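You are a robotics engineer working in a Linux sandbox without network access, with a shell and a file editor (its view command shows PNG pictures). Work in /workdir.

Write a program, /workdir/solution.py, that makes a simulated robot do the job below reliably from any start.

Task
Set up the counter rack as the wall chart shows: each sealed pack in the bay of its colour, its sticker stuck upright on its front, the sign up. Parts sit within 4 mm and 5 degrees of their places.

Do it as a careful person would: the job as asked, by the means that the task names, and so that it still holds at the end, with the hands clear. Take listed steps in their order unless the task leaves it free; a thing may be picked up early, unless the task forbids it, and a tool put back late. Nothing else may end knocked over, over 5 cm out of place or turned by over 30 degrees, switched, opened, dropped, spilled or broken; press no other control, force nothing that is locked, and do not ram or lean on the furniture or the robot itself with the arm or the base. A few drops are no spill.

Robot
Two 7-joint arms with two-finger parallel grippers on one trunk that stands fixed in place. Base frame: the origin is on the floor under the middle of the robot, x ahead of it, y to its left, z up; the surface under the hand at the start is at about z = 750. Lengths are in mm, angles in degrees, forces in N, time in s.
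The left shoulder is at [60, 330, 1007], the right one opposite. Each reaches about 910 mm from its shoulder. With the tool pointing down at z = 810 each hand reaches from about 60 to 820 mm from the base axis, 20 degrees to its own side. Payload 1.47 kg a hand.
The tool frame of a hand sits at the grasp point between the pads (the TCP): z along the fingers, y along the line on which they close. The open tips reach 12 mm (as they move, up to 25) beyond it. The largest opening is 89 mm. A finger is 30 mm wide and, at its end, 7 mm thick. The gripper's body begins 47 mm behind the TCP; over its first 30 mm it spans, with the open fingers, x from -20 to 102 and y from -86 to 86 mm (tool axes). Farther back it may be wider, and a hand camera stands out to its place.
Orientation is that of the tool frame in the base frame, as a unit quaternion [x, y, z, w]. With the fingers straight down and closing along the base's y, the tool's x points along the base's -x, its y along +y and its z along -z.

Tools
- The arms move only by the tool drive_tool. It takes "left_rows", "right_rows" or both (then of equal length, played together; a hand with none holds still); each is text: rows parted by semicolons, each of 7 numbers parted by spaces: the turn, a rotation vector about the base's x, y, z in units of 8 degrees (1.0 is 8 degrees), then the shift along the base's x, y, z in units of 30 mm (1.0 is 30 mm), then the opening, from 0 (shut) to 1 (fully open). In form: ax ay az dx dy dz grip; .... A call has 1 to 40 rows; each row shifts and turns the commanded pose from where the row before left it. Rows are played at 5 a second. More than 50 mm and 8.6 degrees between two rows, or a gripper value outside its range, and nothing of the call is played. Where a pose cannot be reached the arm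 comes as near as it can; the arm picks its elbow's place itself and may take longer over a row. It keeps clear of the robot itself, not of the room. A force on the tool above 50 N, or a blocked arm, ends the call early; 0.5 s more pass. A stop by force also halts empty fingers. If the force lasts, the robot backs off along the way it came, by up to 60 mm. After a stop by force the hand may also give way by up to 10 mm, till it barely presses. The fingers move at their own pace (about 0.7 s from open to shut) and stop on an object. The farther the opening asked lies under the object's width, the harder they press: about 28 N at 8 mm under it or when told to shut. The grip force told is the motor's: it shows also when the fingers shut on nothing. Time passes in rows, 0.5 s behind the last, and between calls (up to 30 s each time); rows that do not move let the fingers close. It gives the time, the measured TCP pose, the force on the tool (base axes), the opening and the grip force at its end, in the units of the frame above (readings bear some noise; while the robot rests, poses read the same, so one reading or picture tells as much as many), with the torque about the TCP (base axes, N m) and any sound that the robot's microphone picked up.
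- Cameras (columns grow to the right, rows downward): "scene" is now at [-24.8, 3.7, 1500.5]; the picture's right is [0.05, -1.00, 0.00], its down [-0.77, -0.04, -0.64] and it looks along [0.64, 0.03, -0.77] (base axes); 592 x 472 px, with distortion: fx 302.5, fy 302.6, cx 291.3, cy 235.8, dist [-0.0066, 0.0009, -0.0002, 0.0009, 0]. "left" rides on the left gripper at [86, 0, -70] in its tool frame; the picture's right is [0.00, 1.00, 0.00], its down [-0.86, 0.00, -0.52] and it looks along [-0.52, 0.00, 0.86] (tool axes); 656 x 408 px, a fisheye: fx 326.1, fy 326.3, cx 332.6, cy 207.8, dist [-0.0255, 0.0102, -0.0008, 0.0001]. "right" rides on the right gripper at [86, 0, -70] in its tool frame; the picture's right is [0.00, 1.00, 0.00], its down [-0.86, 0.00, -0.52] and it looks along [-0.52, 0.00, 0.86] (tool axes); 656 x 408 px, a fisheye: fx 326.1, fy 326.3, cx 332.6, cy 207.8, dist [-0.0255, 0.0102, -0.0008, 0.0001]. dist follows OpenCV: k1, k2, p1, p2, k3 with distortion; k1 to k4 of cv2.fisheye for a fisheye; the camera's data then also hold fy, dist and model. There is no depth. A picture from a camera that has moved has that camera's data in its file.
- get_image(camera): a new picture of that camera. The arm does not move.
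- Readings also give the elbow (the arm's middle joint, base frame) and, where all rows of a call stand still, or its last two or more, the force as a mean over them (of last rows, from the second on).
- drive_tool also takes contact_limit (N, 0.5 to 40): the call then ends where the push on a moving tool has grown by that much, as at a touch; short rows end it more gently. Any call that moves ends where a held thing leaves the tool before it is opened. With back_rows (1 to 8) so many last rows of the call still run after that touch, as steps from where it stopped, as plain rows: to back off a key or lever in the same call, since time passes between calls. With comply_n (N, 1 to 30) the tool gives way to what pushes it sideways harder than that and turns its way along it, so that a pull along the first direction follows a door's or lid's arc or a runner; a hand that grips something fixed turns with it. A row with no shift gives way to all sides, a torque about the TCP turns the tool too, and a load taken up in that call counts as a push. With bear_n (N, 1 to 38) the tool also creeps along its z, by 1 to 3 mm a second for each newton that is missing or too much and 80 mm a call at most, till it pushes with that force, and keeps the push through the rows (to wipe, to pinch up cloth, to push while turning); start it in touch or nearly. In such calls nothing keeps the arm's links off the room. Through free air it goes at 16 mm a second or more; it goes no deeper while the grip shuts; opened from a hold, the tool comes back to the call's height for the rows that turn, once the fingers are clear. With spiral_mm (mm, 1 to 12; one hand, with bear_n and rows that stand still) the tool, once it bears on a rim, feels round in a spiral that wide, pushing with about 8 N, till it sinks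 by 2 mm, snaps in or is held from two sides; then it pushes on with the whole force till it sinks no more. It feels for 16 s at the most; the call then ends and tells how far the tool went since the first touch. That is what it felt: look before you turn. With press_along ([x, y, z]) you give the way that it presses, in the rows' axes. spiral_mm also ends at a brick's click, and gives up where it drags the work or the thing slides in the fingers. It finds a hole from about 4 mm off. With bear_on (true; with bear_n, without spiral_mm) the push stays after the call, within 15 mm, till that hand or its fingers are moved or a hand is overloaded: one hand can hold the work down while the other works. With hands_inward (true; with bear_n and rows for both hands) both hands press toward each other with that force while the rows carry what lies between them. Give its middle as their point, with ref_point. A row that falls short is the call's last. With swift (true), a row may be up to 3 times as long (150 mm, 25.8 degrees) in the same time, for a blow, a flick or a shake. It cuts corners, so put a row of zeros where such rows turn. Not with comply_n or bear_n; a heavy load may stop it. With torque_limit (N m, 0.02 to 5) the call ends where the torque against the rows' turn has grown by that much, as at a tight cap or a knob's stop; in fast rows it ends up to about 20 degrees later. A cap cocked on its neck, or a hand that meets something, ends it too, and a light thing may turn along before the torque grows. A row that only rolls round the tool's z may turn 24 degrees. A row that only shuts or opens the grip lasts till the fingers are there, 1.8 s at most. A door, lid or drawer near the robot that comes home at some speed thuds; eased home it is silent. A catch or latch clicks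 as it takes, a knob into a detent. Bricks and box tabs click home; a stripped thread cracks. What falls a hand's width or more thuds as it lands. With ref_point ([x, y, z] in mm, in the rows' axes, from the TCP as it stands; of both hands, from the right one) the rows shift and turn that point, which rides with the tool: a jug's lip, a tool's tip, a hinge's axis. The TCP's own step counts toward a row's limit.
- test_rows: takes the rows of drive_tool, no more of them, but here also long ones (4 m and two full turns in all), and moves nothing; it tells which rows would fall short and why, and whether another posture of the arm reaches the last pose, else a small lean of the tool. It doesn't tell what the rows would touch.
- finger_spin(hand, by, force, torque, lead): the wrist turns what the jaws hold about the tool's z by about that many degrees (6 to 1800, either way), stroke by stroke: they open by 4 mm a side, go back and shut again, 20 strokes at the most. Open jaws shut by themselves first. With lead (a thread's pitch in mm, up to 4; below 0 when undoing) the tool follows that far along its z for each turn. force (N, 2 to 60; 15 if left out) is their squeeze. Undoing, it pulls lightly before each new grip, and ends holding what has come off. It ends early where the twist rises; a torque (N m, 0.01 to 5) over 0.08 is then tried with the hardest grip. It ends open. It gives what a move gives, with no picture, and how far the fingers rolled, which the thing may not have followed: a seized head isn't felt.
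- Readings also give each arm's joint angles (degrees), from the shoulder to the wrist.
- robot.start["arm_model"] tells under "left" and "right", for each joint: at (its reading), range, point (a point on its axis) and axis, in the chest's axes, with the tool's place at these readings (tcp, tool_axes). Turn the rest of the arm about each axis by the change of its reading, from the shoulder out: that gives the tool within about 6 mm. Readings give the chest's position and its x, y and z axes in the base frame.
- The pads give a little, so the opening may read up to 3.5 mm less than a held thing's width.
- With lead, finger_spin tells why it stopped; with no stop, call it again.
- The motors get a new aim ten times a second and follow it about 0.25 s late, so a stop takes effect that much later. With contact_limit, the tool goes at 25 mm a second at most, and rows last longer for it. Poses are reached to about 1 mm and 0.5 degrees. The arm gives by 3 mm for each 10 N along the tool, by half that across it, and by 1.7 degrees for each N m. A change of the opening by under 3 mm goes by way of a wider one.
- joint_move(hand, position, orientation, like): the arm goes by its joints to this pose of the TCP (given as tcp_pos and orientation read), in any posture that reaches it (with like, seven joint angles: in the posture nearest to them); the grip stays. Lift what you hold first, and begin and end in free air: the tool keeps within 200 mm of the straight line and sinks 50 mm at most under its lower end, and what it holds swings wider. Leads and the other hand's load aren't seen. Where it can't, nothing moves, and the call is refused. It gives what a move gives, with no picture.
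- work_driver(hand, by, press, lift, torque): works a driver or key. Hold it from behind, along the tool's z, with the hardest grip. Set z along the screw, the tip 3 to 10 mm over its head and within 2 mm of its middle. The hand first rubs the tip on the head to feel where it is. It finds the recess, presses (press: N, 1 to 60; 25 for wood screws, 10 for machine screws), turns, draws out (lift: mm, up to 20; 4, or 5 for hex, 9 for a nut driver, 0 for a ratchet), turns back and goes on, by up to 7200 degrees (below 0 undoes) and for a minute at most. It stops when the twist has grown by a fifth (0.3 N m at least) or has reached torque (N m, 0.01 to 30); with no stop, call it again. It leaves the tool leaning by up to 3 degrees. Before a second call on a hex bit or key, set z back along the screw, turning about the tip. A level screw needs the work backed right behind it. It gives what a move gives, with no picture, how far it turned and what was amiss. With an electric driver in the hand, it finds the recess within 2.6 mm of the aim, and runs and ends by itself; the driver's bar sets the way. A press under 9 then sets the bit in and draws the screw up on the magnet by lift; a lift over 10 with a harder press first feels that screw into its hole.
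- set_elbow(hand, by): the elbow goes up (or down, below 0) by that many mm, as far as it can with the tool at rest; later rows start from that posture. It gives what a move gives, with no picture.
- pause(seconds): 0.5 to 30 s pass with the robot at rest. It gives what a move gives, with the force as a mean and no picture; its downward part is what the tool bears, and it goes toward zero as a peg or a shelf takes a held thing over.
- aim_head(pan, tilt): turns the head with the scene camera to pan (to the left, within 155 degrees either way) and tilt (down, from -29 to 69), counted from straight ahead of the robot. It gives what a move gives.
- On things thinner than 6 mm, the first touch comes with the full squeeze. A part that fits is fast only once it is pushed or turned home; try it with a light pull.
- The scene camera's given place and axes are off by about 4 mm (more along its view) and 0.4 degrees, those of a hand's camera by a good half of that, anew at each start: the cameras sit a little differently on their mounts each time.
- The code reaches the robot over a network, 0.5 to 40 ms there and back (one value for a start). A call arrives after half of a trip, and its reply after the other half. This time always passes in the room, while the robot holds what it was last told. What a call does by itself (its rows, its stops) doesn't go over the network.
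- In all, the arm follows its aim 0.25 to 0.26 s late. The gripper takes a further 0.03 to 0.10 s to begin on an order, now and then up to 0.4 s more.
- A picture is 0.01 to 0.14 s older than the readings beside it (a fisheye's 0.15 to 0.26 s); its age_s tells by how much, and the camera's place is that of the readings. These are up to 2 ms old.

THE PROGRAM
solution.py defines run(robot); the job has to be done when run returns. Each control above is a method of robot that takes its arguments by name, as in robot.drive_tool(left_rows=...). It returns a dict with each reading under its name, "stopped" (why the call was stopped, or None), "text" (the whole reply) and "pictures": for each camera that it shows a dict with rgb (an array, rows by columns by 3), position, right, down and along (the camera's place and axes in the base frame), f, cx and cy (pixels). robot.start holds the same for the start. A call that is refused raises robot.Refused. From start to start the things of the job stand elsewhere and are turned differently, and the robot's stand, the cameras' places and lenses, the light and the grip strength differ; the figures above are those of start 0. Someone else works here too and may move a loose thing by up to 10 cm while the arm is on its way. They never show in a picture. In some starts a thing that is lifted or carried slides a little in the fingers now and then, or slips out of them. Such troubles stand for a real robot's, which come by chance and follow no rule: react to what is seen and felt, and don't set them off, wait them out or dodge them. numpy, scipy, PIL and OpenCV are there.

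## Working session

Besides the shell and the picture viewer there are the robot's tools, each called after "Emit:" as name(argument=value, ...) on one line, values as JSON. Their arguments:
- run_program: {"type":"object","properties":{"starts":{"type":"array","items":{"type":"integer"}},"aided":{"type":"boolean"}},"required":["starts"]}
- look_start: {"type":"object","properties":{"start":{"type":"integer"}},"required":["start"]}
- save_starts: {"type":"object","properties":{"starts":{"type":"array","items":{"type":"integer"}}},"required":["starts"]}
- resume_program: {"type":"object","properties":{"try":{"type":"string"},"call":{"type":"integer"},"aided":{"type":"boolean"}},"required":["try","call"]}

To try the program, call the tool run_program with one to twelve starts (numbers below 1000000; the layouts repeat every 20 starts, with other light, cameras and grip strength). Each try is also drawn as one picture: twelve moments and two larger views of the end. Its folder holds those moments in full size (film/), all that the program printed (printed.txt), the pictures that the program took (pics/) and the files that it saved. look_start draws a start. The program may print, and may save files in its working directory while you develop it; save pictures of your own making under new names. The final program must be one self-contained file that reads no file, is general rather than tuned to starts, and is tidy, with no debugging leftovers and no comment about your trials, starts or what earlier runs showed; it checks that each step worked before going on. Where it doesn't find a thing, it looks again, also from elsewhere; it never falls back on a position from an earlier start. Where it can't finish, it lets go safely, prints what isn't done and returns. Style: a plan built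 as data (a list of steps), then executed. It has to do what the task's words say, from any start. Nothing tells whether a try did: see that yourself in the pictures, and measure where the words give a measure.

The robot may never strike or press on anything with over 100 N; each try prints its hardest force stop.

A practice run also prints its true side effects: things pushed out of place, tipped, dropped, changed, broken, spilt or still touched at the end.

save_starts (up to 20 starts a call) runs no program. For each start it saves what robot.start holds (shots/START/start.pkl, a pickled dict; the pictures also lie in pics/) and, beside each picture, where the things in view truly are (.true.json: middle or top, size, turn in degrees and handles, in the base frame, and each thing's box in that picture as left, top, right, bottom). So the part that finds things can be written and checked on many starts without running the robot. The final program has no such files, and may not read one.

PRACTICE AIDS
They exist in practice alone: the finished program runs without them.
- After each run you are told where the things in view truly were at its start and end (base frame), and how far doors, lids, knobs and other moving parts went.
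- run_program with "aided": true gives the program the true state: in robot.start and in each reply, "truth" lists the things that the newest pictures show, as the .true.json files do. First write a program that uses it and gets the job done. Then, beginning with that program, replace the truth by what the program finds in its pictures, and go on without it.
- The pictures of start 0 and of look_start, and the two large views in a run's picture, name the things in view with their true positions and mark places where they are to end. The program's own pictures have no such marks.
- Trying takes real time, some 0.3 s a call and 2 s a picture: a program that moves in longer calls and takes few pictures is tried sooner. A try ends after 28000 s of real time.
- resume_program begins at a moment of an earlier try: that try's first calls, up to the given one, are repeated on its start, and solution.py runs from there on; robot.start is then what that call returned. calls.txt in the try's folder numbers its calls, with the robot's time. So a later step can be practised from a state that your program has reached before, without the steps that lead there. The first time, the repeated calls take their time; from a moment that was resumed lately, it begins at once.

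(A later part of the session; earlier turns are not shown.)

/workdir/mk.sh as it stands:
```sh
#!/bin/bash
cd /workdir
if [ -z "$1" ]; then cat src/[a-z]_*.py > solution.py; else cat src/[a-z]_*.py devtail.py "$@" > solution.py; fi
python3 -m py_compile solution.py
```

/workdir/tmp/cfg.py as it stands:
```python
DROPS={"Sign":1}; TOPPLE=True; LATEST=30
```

```bash
cd /workdir && cat src/g_stickers.py src/z_run.py devtail.py; cat tmp/d3.py tmp/chk.py; head -3 tmp/r042.txt
```

```text
# ---------------------------------------------------------------- sticking the stickers on

class Labeller:
    """The right hand peels a sticker off by its free top third, the tab, and lays its foot on the pack.

    The left hand's fingertip pins the foot while the right one lets go, and then dabs the rest down."""
    TAB, FOOT, HANGING = Pose((0, 22 / 3, 0)), (-6, -15.5), 88 / 3

    def __init__(self, cell):
        self.cell, self.right, self.left, self.taken_from = cell, cell.hands["right"], cell.hands["left"], None
        along = turn(Z, -20) @ -Y
        self.pinch = Pose((5, 3.2 + corner_drop(20), 0) - tip_reach(0) * along, axes_from(along, Z))

    def stick(self, sticker):
        cell, right, left = self.cell, self.right, self.left
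        face = self.face(sticker)
        paths = {angle: [tab * self.pinch for tab in self.laying(face, angle)] for angle in range(40, 61, 5)}
        angle = min(paths, key=lambda angle: right.arm.posture(paths[angle])[1] + 2 * angle)
        waiting = self.fingertip(face, *self.FOOT, 12) * Pose(-110 * Z)
        cell.go(left, waiting, waiting * Pose(120 * Z), opening=0)
        if self.fetch(sticker, paths[angle]):
            cell.carry(right, paths[angle][0])
            right.move(paths[angle][0], step=16)
            right.hold = right.pose.inverse() * self.spot(sticker)
            self.lay(self.face(sticker), angle)
            left.move(waiting)
        self.check(sticker)

    # poses

    def face(self, sticker):
        """The sticker's place on its pack."""
        pack = self.cell.packs[sticker.flavour]
        return self.cell.rack.pose * pack.place * Pose(13 * Z)

    def laying(self, face, angle):
        """The tab's poses while the sticker is laid, at an angle to the face: over it, surely touching, and with its foot flat."""
        touching = turn(X, angle) @ (0, self.HANGING, 0) - 22 * Y
        return [face * Pose(point, turn(X, angle)) for point in (touching + 12 * Z, touching - 2 * Z, (0, 5.6, 7))]

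    @staticmethod
    def fingertip(face, x, y, height):
        """The left tool's pose with the edge of its shut fingertips at that point over the face."""
        along = turn(Z, -15) @ turn(Y, -60) @ -Z
        axes = axes_from(along, np.cross(along, Z))
        return face * Pose((x, y, height) - axes @ (-15, 0, tip_reach(0)), axes)

    # fetching

    def fetch(self, sticker, onward):
        """Gets the sticker into the right hand, in a posture from which that can follow the onward path.

        Tells whether it has it: a sticker that is neither on its liner nor in the hand may be on its pack already."""
        if self.find_on_liner(sticker):
            self.peel(sticker, onward)
        elif self.right.load is sticker:
            self.cell.go(self.right, onward[0].shifted(HOVER), *onward, opening=0)
        return self.right.load is sticker

    def find_on_liner(self, sticker):
        cell, stand, hand = self.cell, self.cell.stand, self.right
        if not stand.pose:
            raise Trouble("the sticker stand isn't to be seen")
        sticker.on_liner = True
        for along in ((0, 1, -1.1), (0.2, 1, -0.9), (-0.2, 1, -1.3)):
            before = stand.pose
            cell.go(hand, viewpoint((before * stand.liner).p, before.R @ along, 220), opening=40)
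            views = [cell.look(hand).without(sticker.solids() if hand.load else [])]
            if cell.track(stand, views) and stand.pose.gap(before)[0] < 40:
                row = [stand.pose * stand.liner * Pose((x, y, 0)) for x in range(-90, 91, 2) for y in (-3, 0, 3)]
                pose, likeness = sticker.seek(views, row)
                pose, fit = sticker.fit(views, pose, (4, 2, 2, 0, 0, 0))
                if likeness > 0.3 and fit > 0.5:
                    sticker.pose, hand.load = pose, None
                    return True
        sticker.on_liner = False
        return False

    def peel(self, sticker, onward):
        cell, hand = self.cell, self.right
        pinch = sticker.pose * self.TAB * Pose(0.7 * Z, turn(X, 30)) * self.pinch
        peeled = pinch.shifted(sticker.pose.R @ (0, -3, 20))
        cell.go(hand, pinch * Pose(-45 * Z), pinch, pinch.shifted(100 * Z), *onward, opening=20)
        pose, fit = sticker.fit(cell.unblocked([cell.look(hand)], cell.stand), sticker.pose, (2, 2, 2, 0, 0, 0))
        if fit > 0.4 and pose.gap(sticker.pose)[0] < 4 and hand.feel(pinch, step=6):
            hand.grip(0)
        if hand.width > 2.5:
            hand.grip(20)
            raise Trouble(f"the fingers didn't get round the {sticker.name}")
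        sticker.on_liner, self.taken_from = False, [peeled, pinch]
        hand.load, hand.hold = sticker, (self.TAB * Pose(1.2 * Y) * self.pinch).inverse()
        hand.move(peeled, step=3)

    def put_back(self):
        """Lays the held sticker back on its liner."""
        hand = self.right
        self.cell.go(hand, self.taken_from[0].shifted(HOVER), *self.taken_from, opening=0)
        hand.feel(*self.taken_from)
        hand.load = None
        hand.grip(20)

    # sticking

    def look(self):
        """Notes where the rack stands. Gives the left hand's view, raised or lowered till the rack in it rests on the table."""
        cell, view = self.cell, self.cell.look(self.left)
        cell.track_rack([view])
        pose, _ = cell.rack.fit(cell.unblocked([view], cell.rack), cell.rack.pose, (8, 8, 1.5, 0, 0, 5), reaches=(3, 2, 2))
        lift = (TABLE - pose.p[2]) * Z
        cell.put(cell.rack, pose.shifted(lift))
        view.pose = view.pose.shifted(lift)
        return view

    def spot(self, sticker):
        """The sticker's pose in the fingers, or else on its pack. If need be, the left hand looks again from further off."""
        held = self.right.load is sticker
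        for again in (False, True):
            if again:
                self.left.move(self.left.aim.shifted(25 * self.face(sticker).z))
            views = [self.look()]
            near = sticker.pose if held else self.face(sticker)
            slides = grid(range(-12, 13, 2), range(-12, 13, 2), range(-24, 25, 4))
            pose, likeness = sticker.seek(views, [near * flat(x, y, 0, angle) for x, y, angle in slides])
            pose, fit = sticker.fit(views, pose, (4, 4, 3 if held else 0, 0, 0, 30), reaches=(6, 5, 4, 3, 2))
            if held and fit < 0.95:  # it may hang twisted
                pose, fit = sticker.fit(views, pose, (4, 4, 3, 0, 4, 30), reaches=(6, 5, 4, 3, 2))
            if likeness > 0.2 and fit > 0.5:
                return pose
        raise Trouble(f"the {sticker.name} isn't seen {'in the fingers' if held else 'on its pack'}")

    def lay(self, face, angle):
        right, left = self.right, self.left
        right.move(*[tab * (right.hold * self.TAB).inverse() for tab in self.laying(face, angle)], step=3)
        left.move(self.fingertip(face, *self.FOOT, 12) * Pose(-20 * Z))
        left.move(self.fingertip(face, *self.FOOT, 12), self.fingertip(face, *self.FOOT, 3), step=4)
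        left.press(-face.z, bear_on=True)
        right.aim, right.load = right.pose, None
        right.grip(8)
        right.move(right.aim.shifted(6 * face.y + face.z), right.aim.shifted(22 * face.y + face.z), step=2.5)
        right.back_off(60)
        left.aim = left.pose
        for y in (0, 15):
            left.move(left.aim.shifted(4 * face.z), self.fingertip(face, -2, y, 4), step=5)
            left.press(-face.z)
        left.move(left.aim.shifted(12 * face.z))

    def check(self, sticker):
        """A sticker that is stuck can't be set again, so one that sits off its place is only told."""
        gap = self.spot(sticker).gap(self.face(sticker))
        if any(gap > TOLERANCE):
            print(f"The {sticker.name} sits {gap[0]:.0f} mm and {gap[1]:.0f} degrees off its place.")


# ---------------------------------------------------------------- the job

Step = namedtuple("Step", "title action arguments")
TRIES = 5


class Job:
    def __init__(self, robot):
        self.troubles = (Trouble, robot.Refused)
        self.cell = Cell(robot)
        self.fitter, self.labeller = Fitter(self.cell), Labeller(self.cell)

    def plan(self):
        """The chart's steps in its order. Of the packs, whichever can be grasped comes next."""
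        install, stick = self.fitter.install, self.labeller.stick
        return [Step("find the rack and the parts", self.cell.survey, ()),
                *[Step(f"seat the {nth} pack", install, (pack_ways,)) for nth in ("first", "second", "third", "last")],
                *[Step(f"stick on the {sticker.name}", stick, (sticker,)) for sticker in self.cell.stickers.values()],
                Step("stand the left post", install, (post_ways, -SOCKET_ALONG)),
                Step("stand the right post", install, (post_ways, SOCKET_ALONG)),
                Step("put up the sign", install, (sign_ways,))]

    def clear_hands(self):
        """Lays down a held part and takes both hands out of the way."""
        for hand in self.cell.hands.values():
            hand.aim = hand.pose
            if type(hand.load) not in HANDLING and hand.pose.p[2] < TABLE + 200:
                hand.drive(hand.aim * Pose(-40 * Z), step=8)
        for hand in self.cell.hands.values():
            if type(hand.load) in HANDLING:
                self.fitter.put_down(hand)
        for hand in sorted(self.cell.hands.values(), key=lambda hand: -hand.pose.p[2]):
            self.cell.park(hand)

    def let_go_of_all(self):
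        if type(self.labeller.right.load) is Sticker:
            self.labeller.put_back()
        self.clear_hands()

    def carry_out(self, step, afresh=True):
        """Tells whether the step got done. With `afresh`, each new try begins with clear hands and a new survey."""
        for attempt in range(TRIES):
            try:
                if attempt and afresh:
                    self.clear_hands()
                    self.cell.survey()
                step.action(*step.arguments)
                return True
            except self.troubles as trouble:
                print(f"{step.title}: {trouble}")
        return False


def run(robot):
    job = Job(robot)
    steps = job.plan()
    while steps and job.carry_out(steps[0]):
        steps.pop(0)
    last = Step("take the hands clear", job.let_go_of_all, ())
    if not job.carry_out(last, afresh=False):
        steps.append(last)
    for step in steps:
        print(f"Not done: {step.title}")


import pickle, time, traceback
def angle_between(a, b): return np.degrees(np.arccos(np.clip(unit(a) @ unit(b), -1, 1)))
np.set_printoptions(suppress=True,precision=1,linewidth=200)
LOG=open('log.txt','w',buffering=1)
TIMES={}
def log(*a): print(*a,file=LOG)
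NAMES={'tart':'tart','pillow':'pillow biscuit','berry':'berry biscuit','matcha':'matcha biscuit'}
def tname(th):
    if isinstance(th,Pack): return 'sealed %s pack'%NAMES[th.flavour.name]
    if isinstance(th,Sticker): return NAMES[th.flavour.name]+' sticker'
    return {'rack':'counter rack','sign':'shop sign','post':'sign post','bowl':'weighing bowl'}.get(th.name,th.name)
class Spy:
    def __init__(s,r):
        s.r=r; s.start=r.start; s.Refused=r.Refused; s.truth={}; s.n=0; s.last=dict(r.start); s.upd(r.start); s.cell=None; s.views=[]
    def upd(s,rep):
        T={}
        for t in rep.get('truth') or []: T.setdefault(t['name'],[]).append(t)
        for k,v in T.items(): s.truth[k]=(s.n,v)
        s.last.update(rep)
    def __getattr__(s,name):
        def f(**k):
            s.n+=1; t1=time.time()
            try: rep=getattr(s.r,name)(**k); TIMES[name]=TIMES.get(name,0)+time.time()-t1
            except s.Refused as e: log('  #%d'%s.n,name,'REFUSED',e); raise
            s.upd(rep); who='/'.join(f.name for f in traceback.extract_stack()[-5:-1] if f.name not in('move','drive','picture','w','<listcomp>','_note'))
            if name=='get_image':
                c=k['camera']; C=s.cell
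                st={'hands':{n:(h.mount_error and (h.mount_error.p,h.mount_error.R),h.table_colour,h.load and h.load.name) for n,h in C.hands.items()},
                    'things':[(t.name,t.pose and (t.pose.p,t.pose.R),t.place and (t.place.p,t.place.R)) for t in C.things+list(C.stickers.values())]}
                pickle.dump((rep['pictures'][c],rep.get('truth'),{a:b for a,b in s.last.items() if a not in('pictures','truth','arm_model')},c,st),open('%03d.pkl'%s.n,'wb'))
                log('  #%d'%s.n,'pic',c[0],who)
            elif name=='test_rows':
                if 'fall short' in rep['text']: log('  #%d'%s.n,'test',who,rep['text'][:150])
            elif name!='pause':
                h=k.get('hand') or ('left' if 'left_rows' in k else 'right')
                snd=[l for l in rep['text'].split('\n') if 'sound' in l or 'heard' in l]
                log('  #%d'%s.n,name[:5],h[0],who,np.round(rep[h+'_tcp_pos']).astype(int),'F',rep[h+'_wrist_force'],'w',rep[h+'_grip_width'],('STOP '+rep['stopped'][:200].replace('the force on the tool changed by as much as was asked','TOUCH').split('; the commanded')[0]) if rep['stopped'] else '',*snd, np.round(rep[h+'_joint angles']).astype(int) if name=='joint_move' else '')
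            return rep
        return f
    def err(s,th,pose,frame=None):
        n,ts=s.truth.get(tname(th),(0,[]))
        if not ts or pose is None or s.n-n>3: return '?'
        c=pose((0,0,{'rack':46,'sticker stand':30,'bowl':34}.get(th.name,0)))
        t=min(ts,key=lambda t:np.linalg.norm(c-t['centre'])); d=(c-t['centre'])@(frame or pose).R
        y=(np.degrees(np.arctan2(pose.x[1],pose.x[0]))-t['yaw']+90)%180-90
        return '%s y%.1f t%.0f/%d'%(d,y,angle_between(pose.z,Z),t['tilt'])
def wrap(cls,name,after,before=None):
    old=getattr(cls,name)
    def w(self,*a,**k):
        b=before(self,*a,**k) if before else None
        r=old(self,*a,**k); after(self,r,b,*a,**k); return r
    setattr(cls,name,w)
_run=run
def run(robot):
    S=Spy(robot); t0=time.time()
    wrap(Cell,'__init__',lambda c,*a:setattr(S,'cell',c))
    def keep(th,r,b,*a,**k): th.lastfit=r[1]; th.lastpose=r[0]
    wrap(Thing,'fit',keep)
    def like(th,r,b,*a): th.lastlike=r
    wrap(Thing,'likeness',like)
    wrap(Cell,'recognise',lambda c,r,b,th,v:log('E recog',th.name,bool(r),'fit %.2f'%th.lastfit,'like %.2f'%getattr(th,'lastlike',0),'moved',np.array(th.pose.gap(b)),'err',S.err(th,th.pose)),lambda c,th,v:th.pose)
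    wrap(Cell,'find',lambda c,r,b,th,*a:log('E find',th.name,r,r and th.pose.p[:2].round(),'err',S.err(th,th.pose)))
    def fell(c,r,b,th,v):
        th=c.sign if isinstance(th,Sign) else th
        log('E fallen',type(th).__name__,th.name,r,r and th.pose.p.round(),'err',S.err(th,th.pose))
    wrap(Cell,'find_fallen',fell)
    def refitted(c,r,b,th,*a):
        th.lastfit=r[1]; th.lastpose=r[0]
        log('E refit',th.name,'fit %.2f'%r[1],'moved',(th.pose.inverse()*r[0]).p,rotvec(th.pose.R.T@r[0].R),'err',S.err(th,r[0]),'was',S.err(th,th.pose))
    wrap(Cell,'refit',refitted)
    wrap(Fitter,'sits_right',lambda f,r,b,w,v:log('E sits',w.thing.name,r,'fit %.2f'%w.thing.lastfit,np.array(w.thing.pose.gap(f.cell.rack.pose*w.place))))
    wrap(Fitter,'lies_between_fingers',lambda f,r,b,h,th:log('E between',th.name,r,'fit %.2f'%th.lastfit,np.array(th.lastpose.gap(th.pose)),'err',S.err(th,th.pose)))
    wrap(Labeller,'find_on_liner',lambda f,r,b,th:log('E liner',th.name,r,'fit %.2f'%getattr(th,'lastfit',0),'like %.2f'%getattr(th,'lastseek',0),'err',S.err(th,th.pose)))
    wrap(Sticker,'seek',lambda th,r,*a:setattr(th,'lastseek',r[1]))
    def spotted(f,r,b,th):
        held=f.right.load is th; near=th.pose if held else f.face(th)
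        log('E spot',th.name,'measure' if held else 'check','fit %.2f'%th.lastfit,'like %.2f'%th.lastseek,'moved',(near.inverse()*th.lastpose).p,rotvec(near.R.T@th.lastpose.R),'err',S.err(th,th.lastpose))
    wrap(Labeller,'spot',spotted)
    wrap(Fitter,'plan',lambda f,r,b,ways:log('E plan',r and (r[0].thing.name,r[0].side,'lean %.0f'%angle_between(r[2][1].z,-Z),len(r[1]))))
    wrap(Fitter,'plan_drag',lambda f,r,b,ways:log('E drag',r[1].name,r[0].side,r[2][2].p-r[2][1].p))
    OFF=open('offs.txt','w',buffering=1)
    wrap(Hand,'_note',lambda h,r,b,rep,goal,slack:OFF.write('#%d %s %s %.1f %.1f %s %s\n'%(S.n,h.side[0],int(bool(rep['stopped'])),*h.pose.gap(goal),h.pose.p-goal.p,'/'.join(f.name for f in traceback.extract_stack()[-7:-2] if f.name not in('w','<lambda>')))))
    if 'cheat' in globals(): cheat(S)
    old=Trouble.__init__
    def noisy(self,*a): log('E TROUBLE',*a); old(self,*a)
    Trouble.__init__=noisy
    import builtins
    globals()['print']=lambda *a,**k:(builtins.print(*a,**k) if k else builtins.print('E >>',*a,file=LOG))
    wrap(Job,"carry_out",lambda *a,**k:0,lambda j,st,**k:log('E >>',st.title))
    try: _run(S)
    except Exception: log('E CRASH',traceback.format_exc()); builtins.print('CRASH')
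    finally: log('E END clock',S.last.get('clock'),'calls',S.n,'real %.0f'%(time.time()-t0),'cpu %.0f'%time.process_time(),{k:round(v) for k,v in TIMES.items()})
exec(open('dev.py').read())
import re,collections
C=collections.Counter()
for d in sorted(sum([glob.glob(f'/workdir/runs/{r}*') for r in sys.argv[1:]],[])):
    L=open(d+'/log.txt').read().split('\n'); last=None; name=None
    for i,l in enumerate(L):
        if ' pic ' in l: last=int(l.split()[0][1:])
        m=re.match(r'E DROP (.*?) (\d+) \[(.*)\]',l)
        if m:
            name=m[1]; nm={'post':'sign post','sign':'shop sign'}.get(name) or 'sealed %s pack'%NAMES[name.split()[0]]
            after={}; ns=[int(x.split()[0][1:]) for x in L[i:] if ' pic ' in x][:3]
            for n in ns:
                for t in load(d+'/%03d.pkl'%n)[1] or []:
                    if t['name']==nm and t['centre'][2]!=847: after[tuple(np.round(t['centre'],-1))]=t
            ok=after and all(t['centre'][2] in(757,763,776) and t['tilt']==(90 if name=='post' else 0) for t in after.values())
            C[name.split()[-1],bool(ok)]+=1
            if not ok: print(d[-12:],name,m[2],m[3],ns,' '.join('%s y%d t%d'%(np.int_(t['centre']),t['yaw'],t['tilt']) for t in after.values()))
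    print('   ',d[-8:],[l[5:90] for l in L if l.startswith('E >>') and ': ' in l and 'dropped' not in l and 'Not done' not in l][:3])
print(C)
# usage: rows "start | rack x y yaw | pack x y z yaw sticker x y z yaw (x4) | post x y z | post x y z | sign x y z yaw"
import sys,numpy as np
def R(a): a=np.radians(a); return np.array([[np.cos(a),-np.sin(a),0],[np.sin(a),np.cos(a),0],[0,0,1]])
c,s=np.cos(np.radians(60)),np.sin(np.radians(60)); B=np.array([[1,0,0],[0,c,-s],[0,s,c]])
for line in open(sys.argv[1]):
    if not line.strip(): continue
    f=[np.array(p.split(),float) for p in line.split('|')]
    o=np.array([*f[1][:2],750]); yaw=f[1][2]; loc=lambda p:R(yaw).T@(p[:3]-o)
    pk=[];st=[];an=[]
    for m,g in zip((-120,-40,40,120),f[2:6]):
        seat=np.array([0,21.2,91.3])+B@(m,-27.8,13)
        pk.append(np.linalg.norm(loc(g[:3])-seat)); st.append(np.linalg.norm(loc(g[4:7])-loc(g[:3])-B@(0,0,13.2))); an.append(2*abs(g[7]-g[3]))
    po=[min(np.linalg.norm(loc(g)-(x,45,97)) for x in(-120,120)) for g in f[6:8]]
    print(int(f[0][0]),'packs',np.round(pk,1),'stickers',np.round(st,1),'turn',max(an),'posts',np.round(po,1),'sign %.1f'%np.linalg.norm(loc(f[8])-(0,45,190)),(f[8][3]-yaw+90)%180-90)
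140|602 83 -91|601 204 824 -91 589 204 830 -91|599 124 824 -91 588 125 831 -91|597 44 824 -91 585 43 830 -91|595 -36 824 -91 583 -37 829 -91|649 202 847|644 -38 847|647 83 940 89
141|516 51 -87|505 171 824 -87 493 169 830 -87|509 92 824 -87 498 92 830 -87|514 12 824 -87 503 10 831 -87|519 -69 824 -87 508 -71 831 -87|554 174 847|567 -66 847|561 54 940 93
142|576 125 -88|568 243 824 -88 556 244 831 -88|571 163 824 -88 559 163 830 -88|574 85 824 -88 562 85 831 -88|577 5 824 -88 566 4 832 -87|616 246 847|626 7 847|622 127 940 92
```

```bash
cd /workdir && echo 'DROPS={"Sign":1,"Post":1,"Pack":1}; TOPPLE=False; LATEST=30; TRIES=7' > tmp/cfg.py && ./mk.sh tmp/drop2.py tmp/cfg.py && ls runs | tail -3
```

```text
046_start3
046_start6
046_start9
```

Emit:
run_program(starts=[0,3,6,9,12,15], aided=true)

```text
start 0: the program ran to its end; ended at 1259 s after 621 calls; force stops 0; side effects: show sign on the floor; picture: runs/047_start0/film.png
truly, at the start (base frame, mm): counter rack middle [601.0, 83.0, 796.0], turned -91.0 degrees; sealed tart pack middle [560.0, 411.0, 763.0], turned -176.0 degrees; tart sticker middle [621.0, -212.0, 805.0], turned -85.0 degrees; sealed pillow biscuit pack middle [483.0, 229.0, 763.0], turned -173.0 degrees; pillow biscuit sticker middle [629.0, -312.0, 805.0], turned -85.0 degrees; sealed berry biscuit pack middle [459.0, 392.0, 763.0], turned 175.0 degrees; berry biscuit sticker middle [617.0, -162.0, 805.0], turned -85.0 degrees; sealed matcha biscuit pack middle [644.0, 352.0, 763.0], turned 177.0 degrees; matcha biscuit sticker middle [625.0, -262.0, 805.0], turned -85.0 degrees; sign post middle [445.0, 56.0, 757.0], turned -131.0 degrees; sign post middle [497.0, 17.0, 757.0], turned -143.0 degrees;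 shop sign middle [507.0, -229.0, 776.0], turned -94.0 degrees
truly, at the end (base frame, mm): counter rack middle [601.0, 83.0, 796.0], turned -91.0 degrees; sealed tart pack middle [600.0, 203.0, 824.0], turned -91.0 degrees; tart sticker middle [621.0, -212.0, 805.0], turned -85.0 degrees; sealed pillow biscuit pack middle [599.0, 123.0, 824.0], turned -91.0 degrees; pillow biscuit sticker middle [629.0, -312.0, 805.0], turned -85.0 degrees; sealed berry biscuit pack middle [597.0, 42.0, 824.0], turned 89.0 degrees; berry biscuit sticker middle [617.0, -162.0, 805.0], turned -85.0 degrees; sealed matcha biscuit pack middle [595.0, -34.0, 824.0], turned -91.0 degrees; matcha biscuit sticker middle [625.0, -262.0, 805.0], turned -85.0 degrees; sign post middle [649.0, 202.0, 847.0], turned -91.0 degrees; sign post middle [644.0, -38.0, 847.0], turned 89.0 degrees; shop sign middle [236.0, -66.0, 12.0], turned -90.0 degrees

start 3: the program ran to its end; ended at 944 s after 422 calls; force stops 0; side effects: none; picture: runs/047_start3/film.png
truly, at the start (base frame, mm): counter rack middle [534.0, 38.0, 796.0], turned -89.0 degrees; sealed tart pack middle [469.0, 369.0, 763.0], turned -176.0 degrees; tart sticker middle [500.0, -260.0, 805.0], turned -108.0 degrees; sealed pillow biscuit pack middle [371.0, 193.0, 763.0], turned 60.0 degrees; pillow biscuit sticker middle [469.0, -355.0, 805.0], turned -108.0 degrees; sealed berry biscuit pack middle [355.0, 370.0, 763.0], turned 12.0 degrees; berry biscuit sticker middle [515.0, -213.0, 805.0], turned -108.0 degrees; sealed matcha biscuit pack middle [548.0, 303.0, 763.0], turned 178.0 degrees; matcha biscuit sticker middle [484.0, -308.0, 805.0], turned -108.0 degrees; sign post middle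 [344.0, -41.0, 757.0], turned -116.0 degrees; sign post middle [414.0, -13.0, 757.0], turned -122.0 degrees; shop sign middle [389.0, -290.0, 776.0], turned -97.0 degrees; sticker stand middle [492.0, -284.0, 780.0], turned -108.0 degrees; weighing bowl middle [670.0, 320.0, 784.0], turned -90.0 degrees; tongs middle [650.0, -25.0, 765.0], turned -84.0 degrees; mix label middle [635.0, -230.0, 750.0], turned -78.0 degrees
truly, at the end (base frame, mm): counter rack middle [534.0, 38.0, 796.0], turned -89.0 degrees; sealed tart pack middle [529.0, 157.0, 824.0], turned -89.0 degrees; tart sticker middle [500.0, -260.0, 805.0], turned -108.0 degrees; sealed pillow biscuit pack middle [530.0, 78.0, 824.0], turned -89.0 degrees; pillow biscuit sticker middle [469.0, -355.0, 805.0], turned -108.0 degrees; sealed berry biscuit pack middle [531.0, -1.0, 824.0], turned -89.0 degrees; berry biscuit sticker middle [515.0, -213.0, 805.0], turned -108.0 degrees; sealed matcha biscuit pack middle [532.0, -81.0, 824.0], turned -89.0 degrees; matcha biscuit sticker middle [484.0, -308.0, 805.0], turned -108.0 degrees; sign post middle [458.0, -5.0, 757.0], turned 178.0 degrees; sign post middle [577.0, 159.0, 847.0], turned -89.0 degrees; shop sign middle [389.0, -290.0, 776.0], turned -97.0 degrees; blue marker pen middle [647.0, -738.0, 822.0], turned -57.0 degrees; sticker stand middle [492.0, -284.0, 780.0], turned -108.0 degrees

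start 6: the program ran to its end; ended at 247 s after 105 calls; force stops 0; side effects: none; picture: runs/047_start6/film.png
truly, at the start (base frame, mm): counter rack middle [671.0, -26.0, 796.0], turned -93.0 degrees; sealed tart pack middle [609.0, 282.0, 763.0], turned -178.0 degrees; tart sticker middle [616.0, -336.0, 805.0], turned -79.0 degrees; sealed pillow biscuit pack middle [529.0, 126.0, 763.0], turned -172.0 degrees; pillow biscuit sticker middle [635.0, -434.0, 805.0], turned -79.0 degrees; sealed berry biscuit pack middle [517.0, 297.0, 763.0], turned -174.0 degrees; berry biscuit sticker middle [607.0, -287.0, 805.0], turned -79.0 degrees; sealed matcha biscuit pack middle [691.0, 296.0, 763.0], turned 175.0 degrees; matcha biscuit sticker middle [625.0, -385.0, 805.0], turned -79.0 degrees; sign post middle [492.0, -83.0, 757.0], turned -134.0 degrees; sign post middle [564.0, -42.0, 757.0], turned -133.0 degrees; shop sign middle [515.0, -322.0, 776.0], turned -99.0 degrees; sticker stand middle [621.0, -361.0, 780.0], turned -79.0 degrees
truly, at the end (base frame, mm): counter rack middle [687.0, -84.0, 796.0], turned -90.0 degrees; sealed tart pack middle [609.0, 282.0, 763.0], turned -178.0 degrees; tart sticker middle [616.0, -336.0, 805.0], turned -79.0 degrees; sealed pillow biscuit pack middle [529.0, 125.0, 763.0], turned -174.0 degrees; pillow biscuit sticker middle [635.0, -434.0, 805.0], turned -79.0 degrees; sealed berry biscuit pack middle [595.0, 61.0, 771.0], turned -1.0 degrees; berry biscuit sticker middle [607.0, -287.0, 805.0], turned -79.0 degrees; sealed matcha biscuit pack middle [691.0, 296.0, 763.0], turned 175.0 degrees; matcha biscuit sticker middle [625.0, -385.0, 805.0], turned -79.0 degrees; sign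 post middle [492.0, -83.0, 757.0], turned -134.0 degrees; sign post middle [564.0, -43.0, 757.0], turned -177.0 degrees; shop sign middle [515.0, -322.0, 776.0], turned -99.0 degrees; batch card middle [270.0, 778.0, 871.0], turned -4.0 degrees

start 9: the program ran to its end; ended at 259 s after 103 calls; force stops 0; side effects: none; picture: runs/047_start9/film.png
truly, at the start (base frame, mm): counter rack middle [565.0, -1.0, 796.0], turned -82.0 degrees; sealed tart pack middle [516.0, 318.0, 763.0], turned 178.0 degrees; tart sticker middle [532.0, -318.0, 805.0], turned -67.0 degrees; sealed pillow biscuit pack middle [436.0, 141.0, 763.0], turned -175.0 degrees; pillow biscuit sticker middle [571.0, -410.0, 805.0], turned -67.0 degrees; sealed berry biscuit pack middle [425.0, 274.0, 763.0], turned -177.0 degrees; berry biscuit sticker middle [513.0, -272.0, 805.0], turned -67.0 degrees; sealed matcha biscuit pack middle [592.0, 279.0, 763.0], turned -179.0 degrees; matcha biscuit sticker middle [552.0, -364.0, 805.0], turned -67.0 degrees; sign post middle [386.0, -19.0, 757.0], turned -139.0 degrees; sign post middle [430.0, -40.0, 757.0], turned -113.0 degrees; shop sign middle [439.0, -293.0, 776.0], turned -90.0 degrees; sticker stand middle [542.0, -341.0, 780.0], turned -67.0 degrees; mix label middle [685.0, -280.0, 750.0], turned -78.0 degrees; tart label middle [735.0, -265.0, 750.0], turned -98.0 degrees; tongs middle [700.0, -75.0, 765.0], turned -84.0 degrees
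truly, at the end (base frame, mm): counter rack middle [565.0, -1.0, 796.0], turned -82.0 degrees; sealed tart pack middle [516.0, 318.0, 763.0], turned 178.0 degrees; tart sticker middle [532.0, -318.0, 805.0], turned -67.0 degrees; sealed pillow biscuit pack middle [435.0, 142.0, 763.0], turned -176.0 degrees; pillow biscuit sticker middle [571.0, -410.0, 805.0], turned -67.0 degrees; sealed berry biscuit pack middle [438.0, 59.0, 773.0], turned 26.0 degrees; berry biscuit sticker middle [513.0, -272.0, 805.0], turned -67.0 degrees; sealed matcha biscuit pack middle [592.0, 279.0, 763.0], turned -179.0 degrees; matcha biscuit sticker middle [552.0, -364.0, 805.0], turned -67.0 degrees; sign post middle [386.0, -19.0, 757.0], turned -139.0 degrees; sign post middle [422.0, -45.0, 757.0], turned 8.0 degrees; shop sign middle [439.0, -293.0, 776.0], turned -90.0 degrees; sticker stand middle [542.0, -341.0, 780.0], turned -67.0 degrees

start 12: the program ran to its end; ended at 264 s after 118 calls; force stops 0; side effects: none; picture: runs/047_start12/film.png
truly, at the start (base frame, mm): counter rack middle [688.0, -26.0, 796.0], turned -90.0 degrees; sealed tart pack middle [596.0, 268.0, 763.0], turned -179.0 degrees; tart sticker middle [695.0, -314.0, 805.0], turned -83.0 degrees; sealed pillow biscuit pack middle [543.0, 131.0, 763.0], turned 112.0 degrees; pillow biscuit sticker middle [707.0, -413.0, 805.0], turned -83.0 degrees; sealed berry biscuit pack middle [516.0, 297.0, 763.0], turned 175.0 degrees; berry biscuit sticker middle [690.0, -264.0, 805.0], turned -83.0 degrees; sealed matcha biscuit pack middle [692.0, 232.0, 763.0], turned -176.0 degrees; matcha biscuit sticker middle [701.0, -364.0, 805.0], turned -83.0 degrees; sign post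 middle [520.0, -40.0, 757.0], turned -135.0 degrees; sign post middle [580.0, -44.0, 757.0], turned -121.0 degrees; shop sign middle [535.0, -274.0, 776.0], turned -109.0 degrees
truly, at the end (base frame, mm): counter rack middle [688.0, -26.0, 796.0], turned -90.0 degrees; sealed tart pack middle [596.0, 268.0, 763.0], turned -179.0 degrees; tart sticker middle [695.0, -314.0, 805.0], turned -83.0 degrees; sealed pillow biscuit pack middle [538.0, 129.0, 763.0], turned 107.0 degrees; pillow biscuit sticker middle [707.0, -413.0, 805.0], turned -83.0 degrees; sealed berry biscuit pack middle [551.0, 29.0, 771.0], turned -4.0 degrees; berry biscuit sticker middle [690.0, -264.0, 805.0], turned -83.0 degrees; sealed matcha biscuit pack middle [692.0, 232.0, 763.0], turned -176.0 degrees; matcha biscuit sticker middle [701.0, -364.0, 805.0], turned -83.0 degrees; sign post middle [520.0, -41.0, 757.0], turned -179.0 degrees; sign post middle [581.0, -44.0, 757.0], turned 176.0 degrees; shop sign middle [535.0, -274.0, 776.0], turned -109.0 degrees; batch card middle [270.0, 778.0, 871.0], turned -4.0 degrees

start 15: the program ran to its end; ended at 832 s after 414 calls; force stops 0; side effects: none; picture: runs/047_start15/film.png
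truly, at the start (base frame, mm): counter rack middle [668.0, -33.0, 796.0], turned -88.0 degrees; sealed tart pack middle [604.0, 270.0, 763.0], turned -178.0 degrees; tart sticker middle [706.0, -297.0, 805.0], turned -99.0 degrees; sealed pillow biscuit pack middle [521.0, 153.0, 763.0], turned 73.0 degrees; pillow biscuit sticker middle [691.0, -396.0, 805.0], turned -99.0 degrees; sealed berry biscuit pack middle [513.0, 323.0, 763.0], turned 176.0 degrees; berry biscuit sticker middle [714.0, -248.0, 805.0], turned -99.0 degrees; sealed matcha biscuit pack middle [692.0, 216.0, 763.0], turned -180.0 degrees; matcha biscuit sticker middle [699.0, -346.0, 805.0], turned -99.0 degrees; sign post middle [486.0, -88.0, 757.0], turned -122.0 degrees; sign post middle [547.0, -80.0, 757.0], turned -120.0 degrees; shop sign middle [608.0, -356.0, 776.0], turned -99.0 degrees
truly, at the end (base frame, mm): counter rack middle [668.0, -33.0, 796.0], turned -88.0 degrees; sealed tart pack middle [660.0, 87.0, 824.0], turned -88.0 degrees; tart sticker middle [706.0, -297.0, 805.0], turned -99.0 degrees; sealed pillow biscuit pack middle [663.0, 7.0, 824.0], turned -88.0 degrees; pillow biscuit sticker middle [691.0, -396.0, 805.0], turned -99.0 degrees; sealed berry biscuit pack middle [666.0, -76.0, 824.0], turned 92.0 degrees; berry biscuit sticker middle [714.0, -248.0, 805.0], turned -99.0 degrees; sealed matcha biscuit pack middle [669.0, -154.0, 824.0], turned -88.0 degrees; matcha biscuit sticker middle [699.0, -346.0, 805.0], turned -99.0 degrees; sign post middle [708.0, 89.0, 847.0], turned -178.0 degrees; sign post middle [717.0, -151.0, 847.0], turned 2.0 degrees; shop sign middle [712.0, -32.0, 940.0], turned 92.0 degrees; batch card middle [270.0, 778.0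, 871.0], turned -4.0 degrees
```

```bash
cd /workdir; for s in 0 3 6 9 12 15; do echo "== $s"; grep "CRASH\|E fallen\|^E >>.*: \|E DROP\|E drag" runs/047_start$s/log.txt | grep -v ": dropped" | cut -c1-170; done
```

```text
== 0
E DROP pillow pack 23 [526. 178. 868.]
E fallen Pack pillow pack True [479. 204. 763.] err [-1.6 -0.6  0. ] y-0.2 t0/0
E DROP berry pack 22 [569. 137. 883.]
E fallen Pack berry pack True [472. 147. 765.] err [ 0.7 -3.3  1.6] y-0.1 t0/180
E DROP tart pack 16 [568. 332. 836.]
E fallen Pack tart pack True [560. 324. 761.] err [-0.2  2.1 -1.8] y0.1 t1/0
E drag matcha pack left [-43.3  25.    0. ]
E DROP matcha pack 16 [600. 258. 921.]
E fallen Pack matcha pack True [608. 330. 762.] err [-1.   0.2 -0.9] y0.1 t0/0
E DROP post 8 [475.  83. 819.]
E fallen Post post True [451.  63. 757.] err [-1.8  0.5  0. ] y-0.3 t0/90
E drag post right [-30.   0.   0.]
E DROP post 9 [488.   5. 856.]
E fallen Post post True [480.  26. 757.] err [-1.8  0.   0. ] y0.5 t0/90
E DROP sign 25 [594. -29. 955.]
E fallen Sign sign False False err ?
E fallen Sign sign False False err ?
E fallen Sign sign False False err ?
E >> put up the sign: the part isn't to be seen
E fallen Sign sign False False err ?
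E fallen Sign sign False False err ?
E fallen Sign sign False False err ?
E >> put up the sign: the part isn't to be seen
E fallen Sign sign False False err ?
E fallen Sign sign False False err ?
E fallen Sign sign False False err ?
E >> put up the sign: the part isn't to be seen
E fallen Sign sign False False err ?
E fallen Sign sign False False err ?
E fallen Sign sign False False err ?
E >> put up the sign: the part isn't to be seen
E fallen Sign sign False False err ?
E fallen Sign sign False False err ?
E fallen Sign sign False False err ?
E >> put up the sign: the part isn't to be seen
E fallen Sign sign False False err ?
E fallen Sign sign False False err ?
E fallen Sign sign False False err ?
E >> put up the sign: the part isn't to be seen
E >> Not done: put up the sign
== 3
E DROP berry pack 24 [478. 125. 865.]
E fallen Pack berry pack True [407. 105. 764.] err [ 0.8 -0.3  0.6] y0.2 t0/0
E DROP pillow pack 13 [446. 145. 856.]
E fallen Pack pillow pack True [432. 188. 766.] err [-0.3  0.1 -4.6] y0.2 t9/20
E fallen Pack berry pack True [407. 102. 763.] err [ 1.1 -0.6 -0.1] y-0.0 t2/0
E drag pillow pack left [-15.  26.   0.]
E drag pillow pack left [-15.  26.   0.]
E DROP tart pack 21 [491. 262. 870.]
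E fallen Pack tart pack True [491. 258. 763.] err [-0.4 -0.9  0. ] y-0.4 t0/0
E fallen Pack pillow pack True [424. 203. 763.] err [-0.1 -0.8  0. ] y0.6 t0/0
E drag pillow pack left [-26.  15.   0.]
E drag tart pack left [-43.3  25.    0. ]
E drag matcha pack left [-43.3  25.    0. ]
E DROP matcha pack 17 [509. 233. 919.]
E fallen Pack matcha pack True [506. 286. 763.] err [ 0.4 -0.2  0. ] y0.2 t0/0
E DROP post 28 [422. -13. 836.]
E fallen Post post True [416. -14. 757.] err [ 0.  -0.9  0. ] y0.3 t0/90
E DROP post 18 [453. -69. 890.]
E fallen Post post True [458.  -5. 757.] err [-0.1 -0.3  0. ] y89.9 t0/90
E >> stand the right post: there is no way to grasp the post
E fallen Post post True [458.  -5. 758.] err [ 0.5 -0.1  0.7] y90.0 t0/90
E >> stand the right post: there is no way to grasp the post
E fallen Post post True [458.  -5. 758.] err [ 0.2 -0.4  1.3] y-89.8 t1/90
E >> stand the right post: there is no way to grasp the post
E fallen Post post True [458.  -5. 757.] err [-0.2 -0.3  0. ] y89.9 t0/90
E >> stand the right post: there is no way to grasp the post
E fallen Post post True [458.  -5. 758.] err [ 0.4 -0.4  0.8] y89.9 t0/90
E >> stand the right post: there is no way to grasp the post
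E fallen Post post True [458.  -5. 757.] err [ 0.1 -0.3  0. ] y89.9 t0/90
E >> stand the right post: there is no way to grasp the post
E >> Not done: stand the right post
E >> Not done: put up the sign
== 6
E DROP berry pack 30 [608.  68. 881.]
E fallen Pack berry pack True [596.  61. 769.] err [ 1.4 -0.1 -1.2] y-1.0 t19/21
E >> seat the first pack: there is no way to grasp the berry pack
E fallen Pack berry pack True [595.  61. 770.] err [ 0.6 -0.4 -0.9] y-0.5 t20/21
E >> seat the first pack: there is no way to grasp the berry pack
E fallen Pack berry pack True [620.  59. 762.] err [ 1.1 26.4 -0.4] y89.5 t19/21
E >> seat the first pack: there is no way to grasp the berry pack
E fallen Pack berry pack True [596.  61. 770.] err [ 1.3 -0.3 -0.9] y-0.9 t17/21
E >> seat the first pack: there is no way to grasp the berry pack
E fallen Pack berry pack True [595.  61. 770.] err [ 0.4  0.2 -1.1] y2.0 t21/21
E >> seat the first pack: there is no way to grasp the berry pack
E fallen Pack berry pack True [622.  59. 765.] err [ 1.4 27.9  0.5] y-88.8 t14/21
E >> seat the first pack: there is no way to grasp the berry pack
E >> Not done: seat the first pack
E >> Not done: seat the second pack
E >> Not done: seat the third pack
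E >> Not done: seat the last pack
E >> Not done: stick on the tart sticker
E >> Not done: stick on the pillow sticker
E >> Not done: stick on the berry sticker
E >> Not done: stick on the matcha sticker
E >> Not done: stand the left post
E >> Not done: stand the right post
E >> Not done: put up the sign
== 9
E DROP berry pack 26 [506.  86. 877.]
E fallen Pack berry pack True [439.  59. 772.] err [ 0.7 -0.3 -1.4] y-0.2 t8/10
E >> seat the first pack: there is no way to grasp the berry pack
E fallen Pack berry pack True [439.  59. 772.] err [ 0.5 -0.8 -1.2] y-0.4 t9/10
E >> seat the first pack: there is no way to grasp the berry pack
E fallen Pack berry pack True [439.  59. 771.] err [ 0.6 -0.7 -1.6] y-0.7 t9/10
E >> seat the first pack: there is no way to grasp the berry pack
E fallen Pack berry pack True [439.  59. 772.] err [ 0.7 -0.7 -1.3] y-0.3 t9/10
E >> seat the first pack: there is no way to grasp the berry pack
E fallen Pack berry pack True [439.  59. 772.] err [ 0.5 -0.9 -1.3] y-0.4 t8/10
E >> seat the first pack: there is no way to grasp the berry pack
E fallen Pack berry pack True [439.  59. 771.] err [ 0.7 -0.9 -1.9] y-0.6 t10/10
E >> seat the first pack: there is no way to grasp the berry pack
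E >> Not done: seat the first pack
E >> Not done: seat the second pack
E >> Not done: seat the third pack
E >> Not done: seat the last pack
E >> Not done: stick on the tart sticker
E >> Not done: stick on the pillow sticker
E >> Not done: stick on the berry sticker
E >> Not done: stick on the matcha sticker
E >> Not done: stand the left post
E >> Not done: stand the right post
E >> Not done: put up the sign
== 12
E >> seat the first pack: the fingers didn't get round the berry pack
E DROP berry pack 30 [551.  23. 846.]
E fallen Pack berry pack True [551.  29. 769.] err [ 0.1  0.  -2. ] y0.5 t16/19
E >> seat the first pack: there is no way to grasp the berry pack
E fallen Pack berry pack True [550.  29. 769.] err [-0.1 -0.4 -2.7] y-0.3 t19/19
E >> seat the first pack: there is no way to grasp the berry pack
E fallen Pack berry pack True [551.  28. 768.] err [ 1.  -0.6 -2.9] y-0.2 t16/19
E >> seat the first pack: there is no way to grasp the berry pack
E fallen Pack berry pack True [550.  29. 768.] err [ 0.2 -0.1 -2.9] y-0.4 t19/19
E >> seat the first pack: there is no way to grasp the berry pack
E fallen Pack berry pack True [550.  29. 768.] err [-0.1 -0.3 -3.2] y-0.6 t19/19
E >> seat the first pack: there is no way to grasp the berry pack
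E >> Not done: seat the first pack
E >> Not done: seat the second pack
E >> Not done: seat the third pack
E >> Not done: seat the last pack
E >> Not done: stick on the tart sticker
E >> Not done: stick on the pillow sticker
E >> Not done: stick on the berry sticker
E >> Not done: stick on the matcha sticker
E >> Not done: stand the left post
E >> Not done: stand the right post
E >> Not done: put up the sign
== 15
E DROP berry pack 30 [624.  21. 885.]
E fallen Pack berry pack True [521.  66. 771.] err [-1.  -2.6  1.1] y0.0 t8/172
E DROP pillow pack 11 [562. 114. 847.]
E fallen Pack pillow pack True [557. 153. 766.] err [-1.8 -0.1 -0.5] y1.2 t9/9
E DROP tart pack 12 [615. 217. 833.]
E fallen Pack tart pack True [619. 222. 760.] err [ 1.6  0.2 -2.9] y0.1 t4/0
E drag tart pack left [-15.  26.   0.]
E drag matcha pack left [-43.3  25.    0. ]
E DROP matcha pack 9 [618. 196. 831.]
E fallen Pack matcha pack True [615. 226. 762.] err [ 0.6  0.9 -1.1] y0.2 t0/0
E DROP post 12 [555. -53. 870.]
E fallen Post post True [569.  -8. 757.] err [-0.6  1.1  0. ] y89.9 t0/90
E DROP post 29 [ 659. -134.  981.]
E fallen Post post True [488.   9. 757.] err [-1.1 -0.1  0. ] y-89.7 t0/90
E DROP sign 16 [ 642. -250.  909.]
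E fallen ToppledSign sign True [ 562. -297.  761.] err [-1.1  0.9 -0.6] y-0.1 t0/90
```

```bash
cd /workdir && cat dev.py | head -80; ls runs/047_start6 | head -50; cat py
```

```text
import pickle,sys,glob,os,json
for f in sorted(glob.glob('/workdir/src/[a-y]_*.py')): exec(compile(open(f).read(),f,'exec'))
def angle_between(a, b): return np.degrees(np.arccos(np.clip(unit(a) @ unit(b), -1, 1)))
np.set_printoptions(suppress=True,precision=2,linewidth=170)
def load(f): return pickle.load(open(f,'rb'))
def start(s): return load(f'/workdir/shots/{s}/start.pkl')
def mounts(s):
    st=start(s); return {h:mount_error_from(st['pictures'][h],st[h+'_grip_width'])[0] for h in ('left','right')}
def save(f,im,gain=1.0): cv2.imwrite(f,cv2.cvtColor(np.clip(im*float(gain),0,255).astype(np.uint8),cv2.COLOR_RGB2BGR))
def gridview(v,T,a0,a1,b0,b1,res=0.25,step=10,gain=1.5,label=''):
    a=np.arange(a0,a1,res)+res/2; b=np.arange(b1,b0,-res)-res/2
    P=T(np.stack(np.broadcast_arrays(a[None,:],b[:,None],0),-1))
    im=v.sample(v.rgb,v.project(P),cv2.INTER_CUBIC)
    im=np.clip(im*float(gain),0,255).astype(np.uint8); ov=im.copy()
    for a in range(int(np.ceil(a0/step))*step,int(a1)+1,step):
        x=int(round((a-a0)/res-.5)); cv2.line(ov,(x,0),(x,im.shape[0]),(0,255,255),1)
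    for b in range(int(np.ceil(b0/step))*step,int(b1)+1,step):
        y=int(round((b1-b)/res-.5)); cv2.line(ov,(0,y),(im.shape[1],y),(0,255,255),1)
    im=cv2.addWeighted(im,0.75,ov,0.25,0)
    for a in range(int(np.ceil(a0/step/2))*step*2,int(a1)+1,step*2):
        cv2.putText(im,str(a),(int((a-a0)/res)-8,im.shape[0]-3),0,0.38,(255,255,0),1)
    for b in range(int(np.ceil(b0/step/2))*step*2,int(b1)+1,step*2):
        cv2.putText(im,str(b),(0,int((b1-b)/res)+4),0,0.38,(255,255,0),1)
    cv2.putText(im,label,(30,14),0,0.5,(255,255,255),1)
    return im
def tile(ims,cols):
    h=max(i.shape[0] for i in ims); w=max(i.shape[1] for i in ims)
    ims=[np.pad(i,((0,h-i.shape[0]),(0,w-i.shape[1]),(0,0))) for i in ims]
    while len(ims)%cols: ims.append(ims[0]*0)
    return np.vstack([np.hstack(ims[i:i+cols]) for i in range(0,len(ims),cols)])
def overlay(v,segs,k=2,gain=1.4,crop=None,flip=True,col=(0,255,255)):
    im=np.clip(cv2.resize(v.rgb,None,fx=k,fy=k,interpolation=cv2.INTER_CUBIC)*gain,0,255).astype(np.uint8); U=[]
    for a,b in segs:
        uv=(v.project(np.linspace(a,b,12))+.5)*k-.5; U.append(uv)
        cv2.polylines(im,[np.round(np.clip(uv,-5000,5000)*8).astype(np.int32)],False,col,1,cv2.LINE_AA,3)
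    if crop and U:
        U=np.vstack(U); lo=np.maximum(U.min(0)-crop,0).astype(int); hi=(U.max(0)+crop).astype(int); im=im[lo[1]:hi[1],lo[0]:hi[0]]
    return np.ascontiguousarray(im[::-1,::-1]) if flip else im
def segs_of(T,e): return [(T(m-h*.8),T(m+h*.8)) for m,h in zip(e.middle,e.half)]
def tri(obs):
    A=np.zeros((3,3)); B=np.zeros(3)
    for v,uv in obs:
        d=v.rays(uv); M=np.eye(3)-np.outer(d,d); A+=M; B+=M@v.pose.p
    P=np.linalg.solve(A,B)
    return P,np.array([np.linalg.norm(v.project(P)-uv) for v,uv in obs])
def truth(s):
    T={}
    for c in ['scene','left','right']:
        for t in json.load(open(f'/workdir/shots/{s}/pics/000_{c}.true.json'))['things']:
            if not any(u['centre']==t['centre'] for u in T.get(t['name'],[])): T.setdefault(t['name'],[]).append(t)
    return T
def tpose(t): return flat(*t['centre'],t['yaw'])
NAMES={'tart':'tart','pillow':'pillow biscuit','berry':'berry biscuit','matcha':'matcha biscuit'}
def survey(s):
    D=glob.glob(f'/workdir/runs/*_start{s}/start.pkl')[0][:-10]; st=load(D+'/start.pkl')
    M={h:mount_error_from(st['pictures'][h],st[h+'_grip_width'])[0] for h in ('left','right')}; M['scene']=Pose()
    out={}; T={}
    for tag,h in (('L1','left'),('L2','left'),('R1','right'),('S','scene')):
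        p,t,rd=load(glob.glob(f'{D}/*_{tag}.pkl')[0]); out[tag]=(p,M[h],h,rd)
        for x in t or []:
            if not any(np.linalg.norm(np.subtract(u['centre'],x['centre']))<5 for u in T.get(x['name'],[])): T.setdefault(x['name'],[]).append(x)
    return out,T
def _rays(self, pixels):
    xy = (np.asarray(pixels, float) - self.centre) / self.focal
    radius = np.linalg.norm(xy, axis=-1, keepdims=True) + 1e-9
    angle = radius
    for _ in range(6):
        angle = radius / (self._bend(angle) if self.fisheye else 1 + self.dist[0] * angle ** 2)
    angle = angle if self.fisheye else np.arctan(angle)
    return np.concatenate([xy / radius * np.sin(angle), np.cos(angle)], -1) @ self.pose.R.T
View.rays=_rays
def rpose(rd,h): return Pose(rd[h+'_tcp_pos'],Rotation.from_quat(rd[h+'_orientation']).as_matrix())
def mkview(p,M,h,rd,W=GREY):
    v=View(p,M,W)
    if h=='scene': return v
    w=rd[h+'_grip_width']; return v.without([b.carried(rpose(rd,h)) for b in finger_solids(w)+body_solids(w)[:4]])
def sviews(s):
    o,T=survey(s); W={h:mkview(*o[t]).table_colour() for h,t in (('left','L2'),('right','R1'),('scene','S'))}
    return {t:mkview(*o[t],W[o[t][2]]) for t in o},T
def rec(run,n):
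004.pkl
011.pkl
014.pkl
020.pkl
025.pkl
034.pkl
038.pkl
041.pkl
047.pkl
052.pkl
056.pkl
060.pkl
064.pkl
067.pkl
071.pkl
075.pkl
078.pkl
084.pkl
089.pkl
093.pkl
097.pkl
101.pkl
104.pkl
calls.txt
film
film.png
log.txt
offs.txt
pics
printed.txt
solution.py
#!/bin/bash
cd /workdir; PYTHONPATH=/workdir:$PYTHONPATH exec python3 "$@"
```

```bash
cd /workdir && sed -n 80,200p dev.py; cat tmp/clean.py | head -40
```

```text
def rec(run,n):
    p,t,rd,c,st=load(glob.glob(f'/workdir/runs/{run}')[0]+'/%03d.pkl'%n); m,W,ld=st['hands'][c]
    o='left' if c=='right' else 'right'
    v=View(p,Pose(*m) if m else Pose(),W); raw=copy.copy(v)
    v=v.without([b.carried(rpose(rd,c)) for b in hand_solids(rd[c+'_grip_width'])[:8]]+[b.carried(rpose(rd,o)) for b in hand_solids(rd[o+'_grip_width'])])
    v.T={}
    for x in t or []: v.T.setdefault(x['name'],[]).append(x)
    v.rd,v.side,v.st=rd,c,st; v.things={}
    for name,po,pl in st['things']: v.things.setdefault(name,[]).append(po and Pose(*po))
    return v
def im8(v,gain=1.2): return np.ascontiguousarray(np.clip(v.rgb[::-1,::-1]*gain,0,255).astype(np.uint8))
def pics(run):
    out=[]; step=''
    for l in open(glob.glob(f'/workdir/runs/{run}')[0]+'/log.txt'):
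        if l.startswith('E >>'): step=l[5:].strip()
        if ' pic ' in l: w=l.split(); out.append((int(w[0][1:]),w[2],w[3],step))
    return out
def truepack(v,k):
    t=v.T['sealed %s pack'%NAMES[k]][0]; return tpose(t)*Pose(R=turn(X,t['tilt']))
# views from a clean (unlogged) run
__name__='x'; exec(open('tmp/v1.py').read()); from tmp.pics import pics
class Clean:
    def __init__(s,run):
        s.d=pics(run); s.cal={}
        for side in('left','right'):
            n=min(c for c,f in s.d.items() if side in f); p=s.pic(n); e,q=mount_error_from(p,89)
            s.cal[side]=e,View(p).without([x.carried(s.tool(n)) for x in hand_solids(89)[:8]]).table_colour()
    def pic(s,n):
        p=json.load(open(s.d[n][:-3]+'json')); p['rgb']=cv2.imread(s.d[n])[...,::-1].copy(); return p
    def tool(s,n): return View(s.pic(n)).pose*MOUNT.inverse()
    def view(s,n,width=89,other=None):
        v=View(s.pic(n),*s.cal['left' if 'left' in s.d[n] else 'right'])
        return v.without([x.carried(s.tool(n)) for x in hand_solids(width)[:8]]+([x.carried(s.tool(other[0])) for x in hand_solids(other[1])] if other else []))
```

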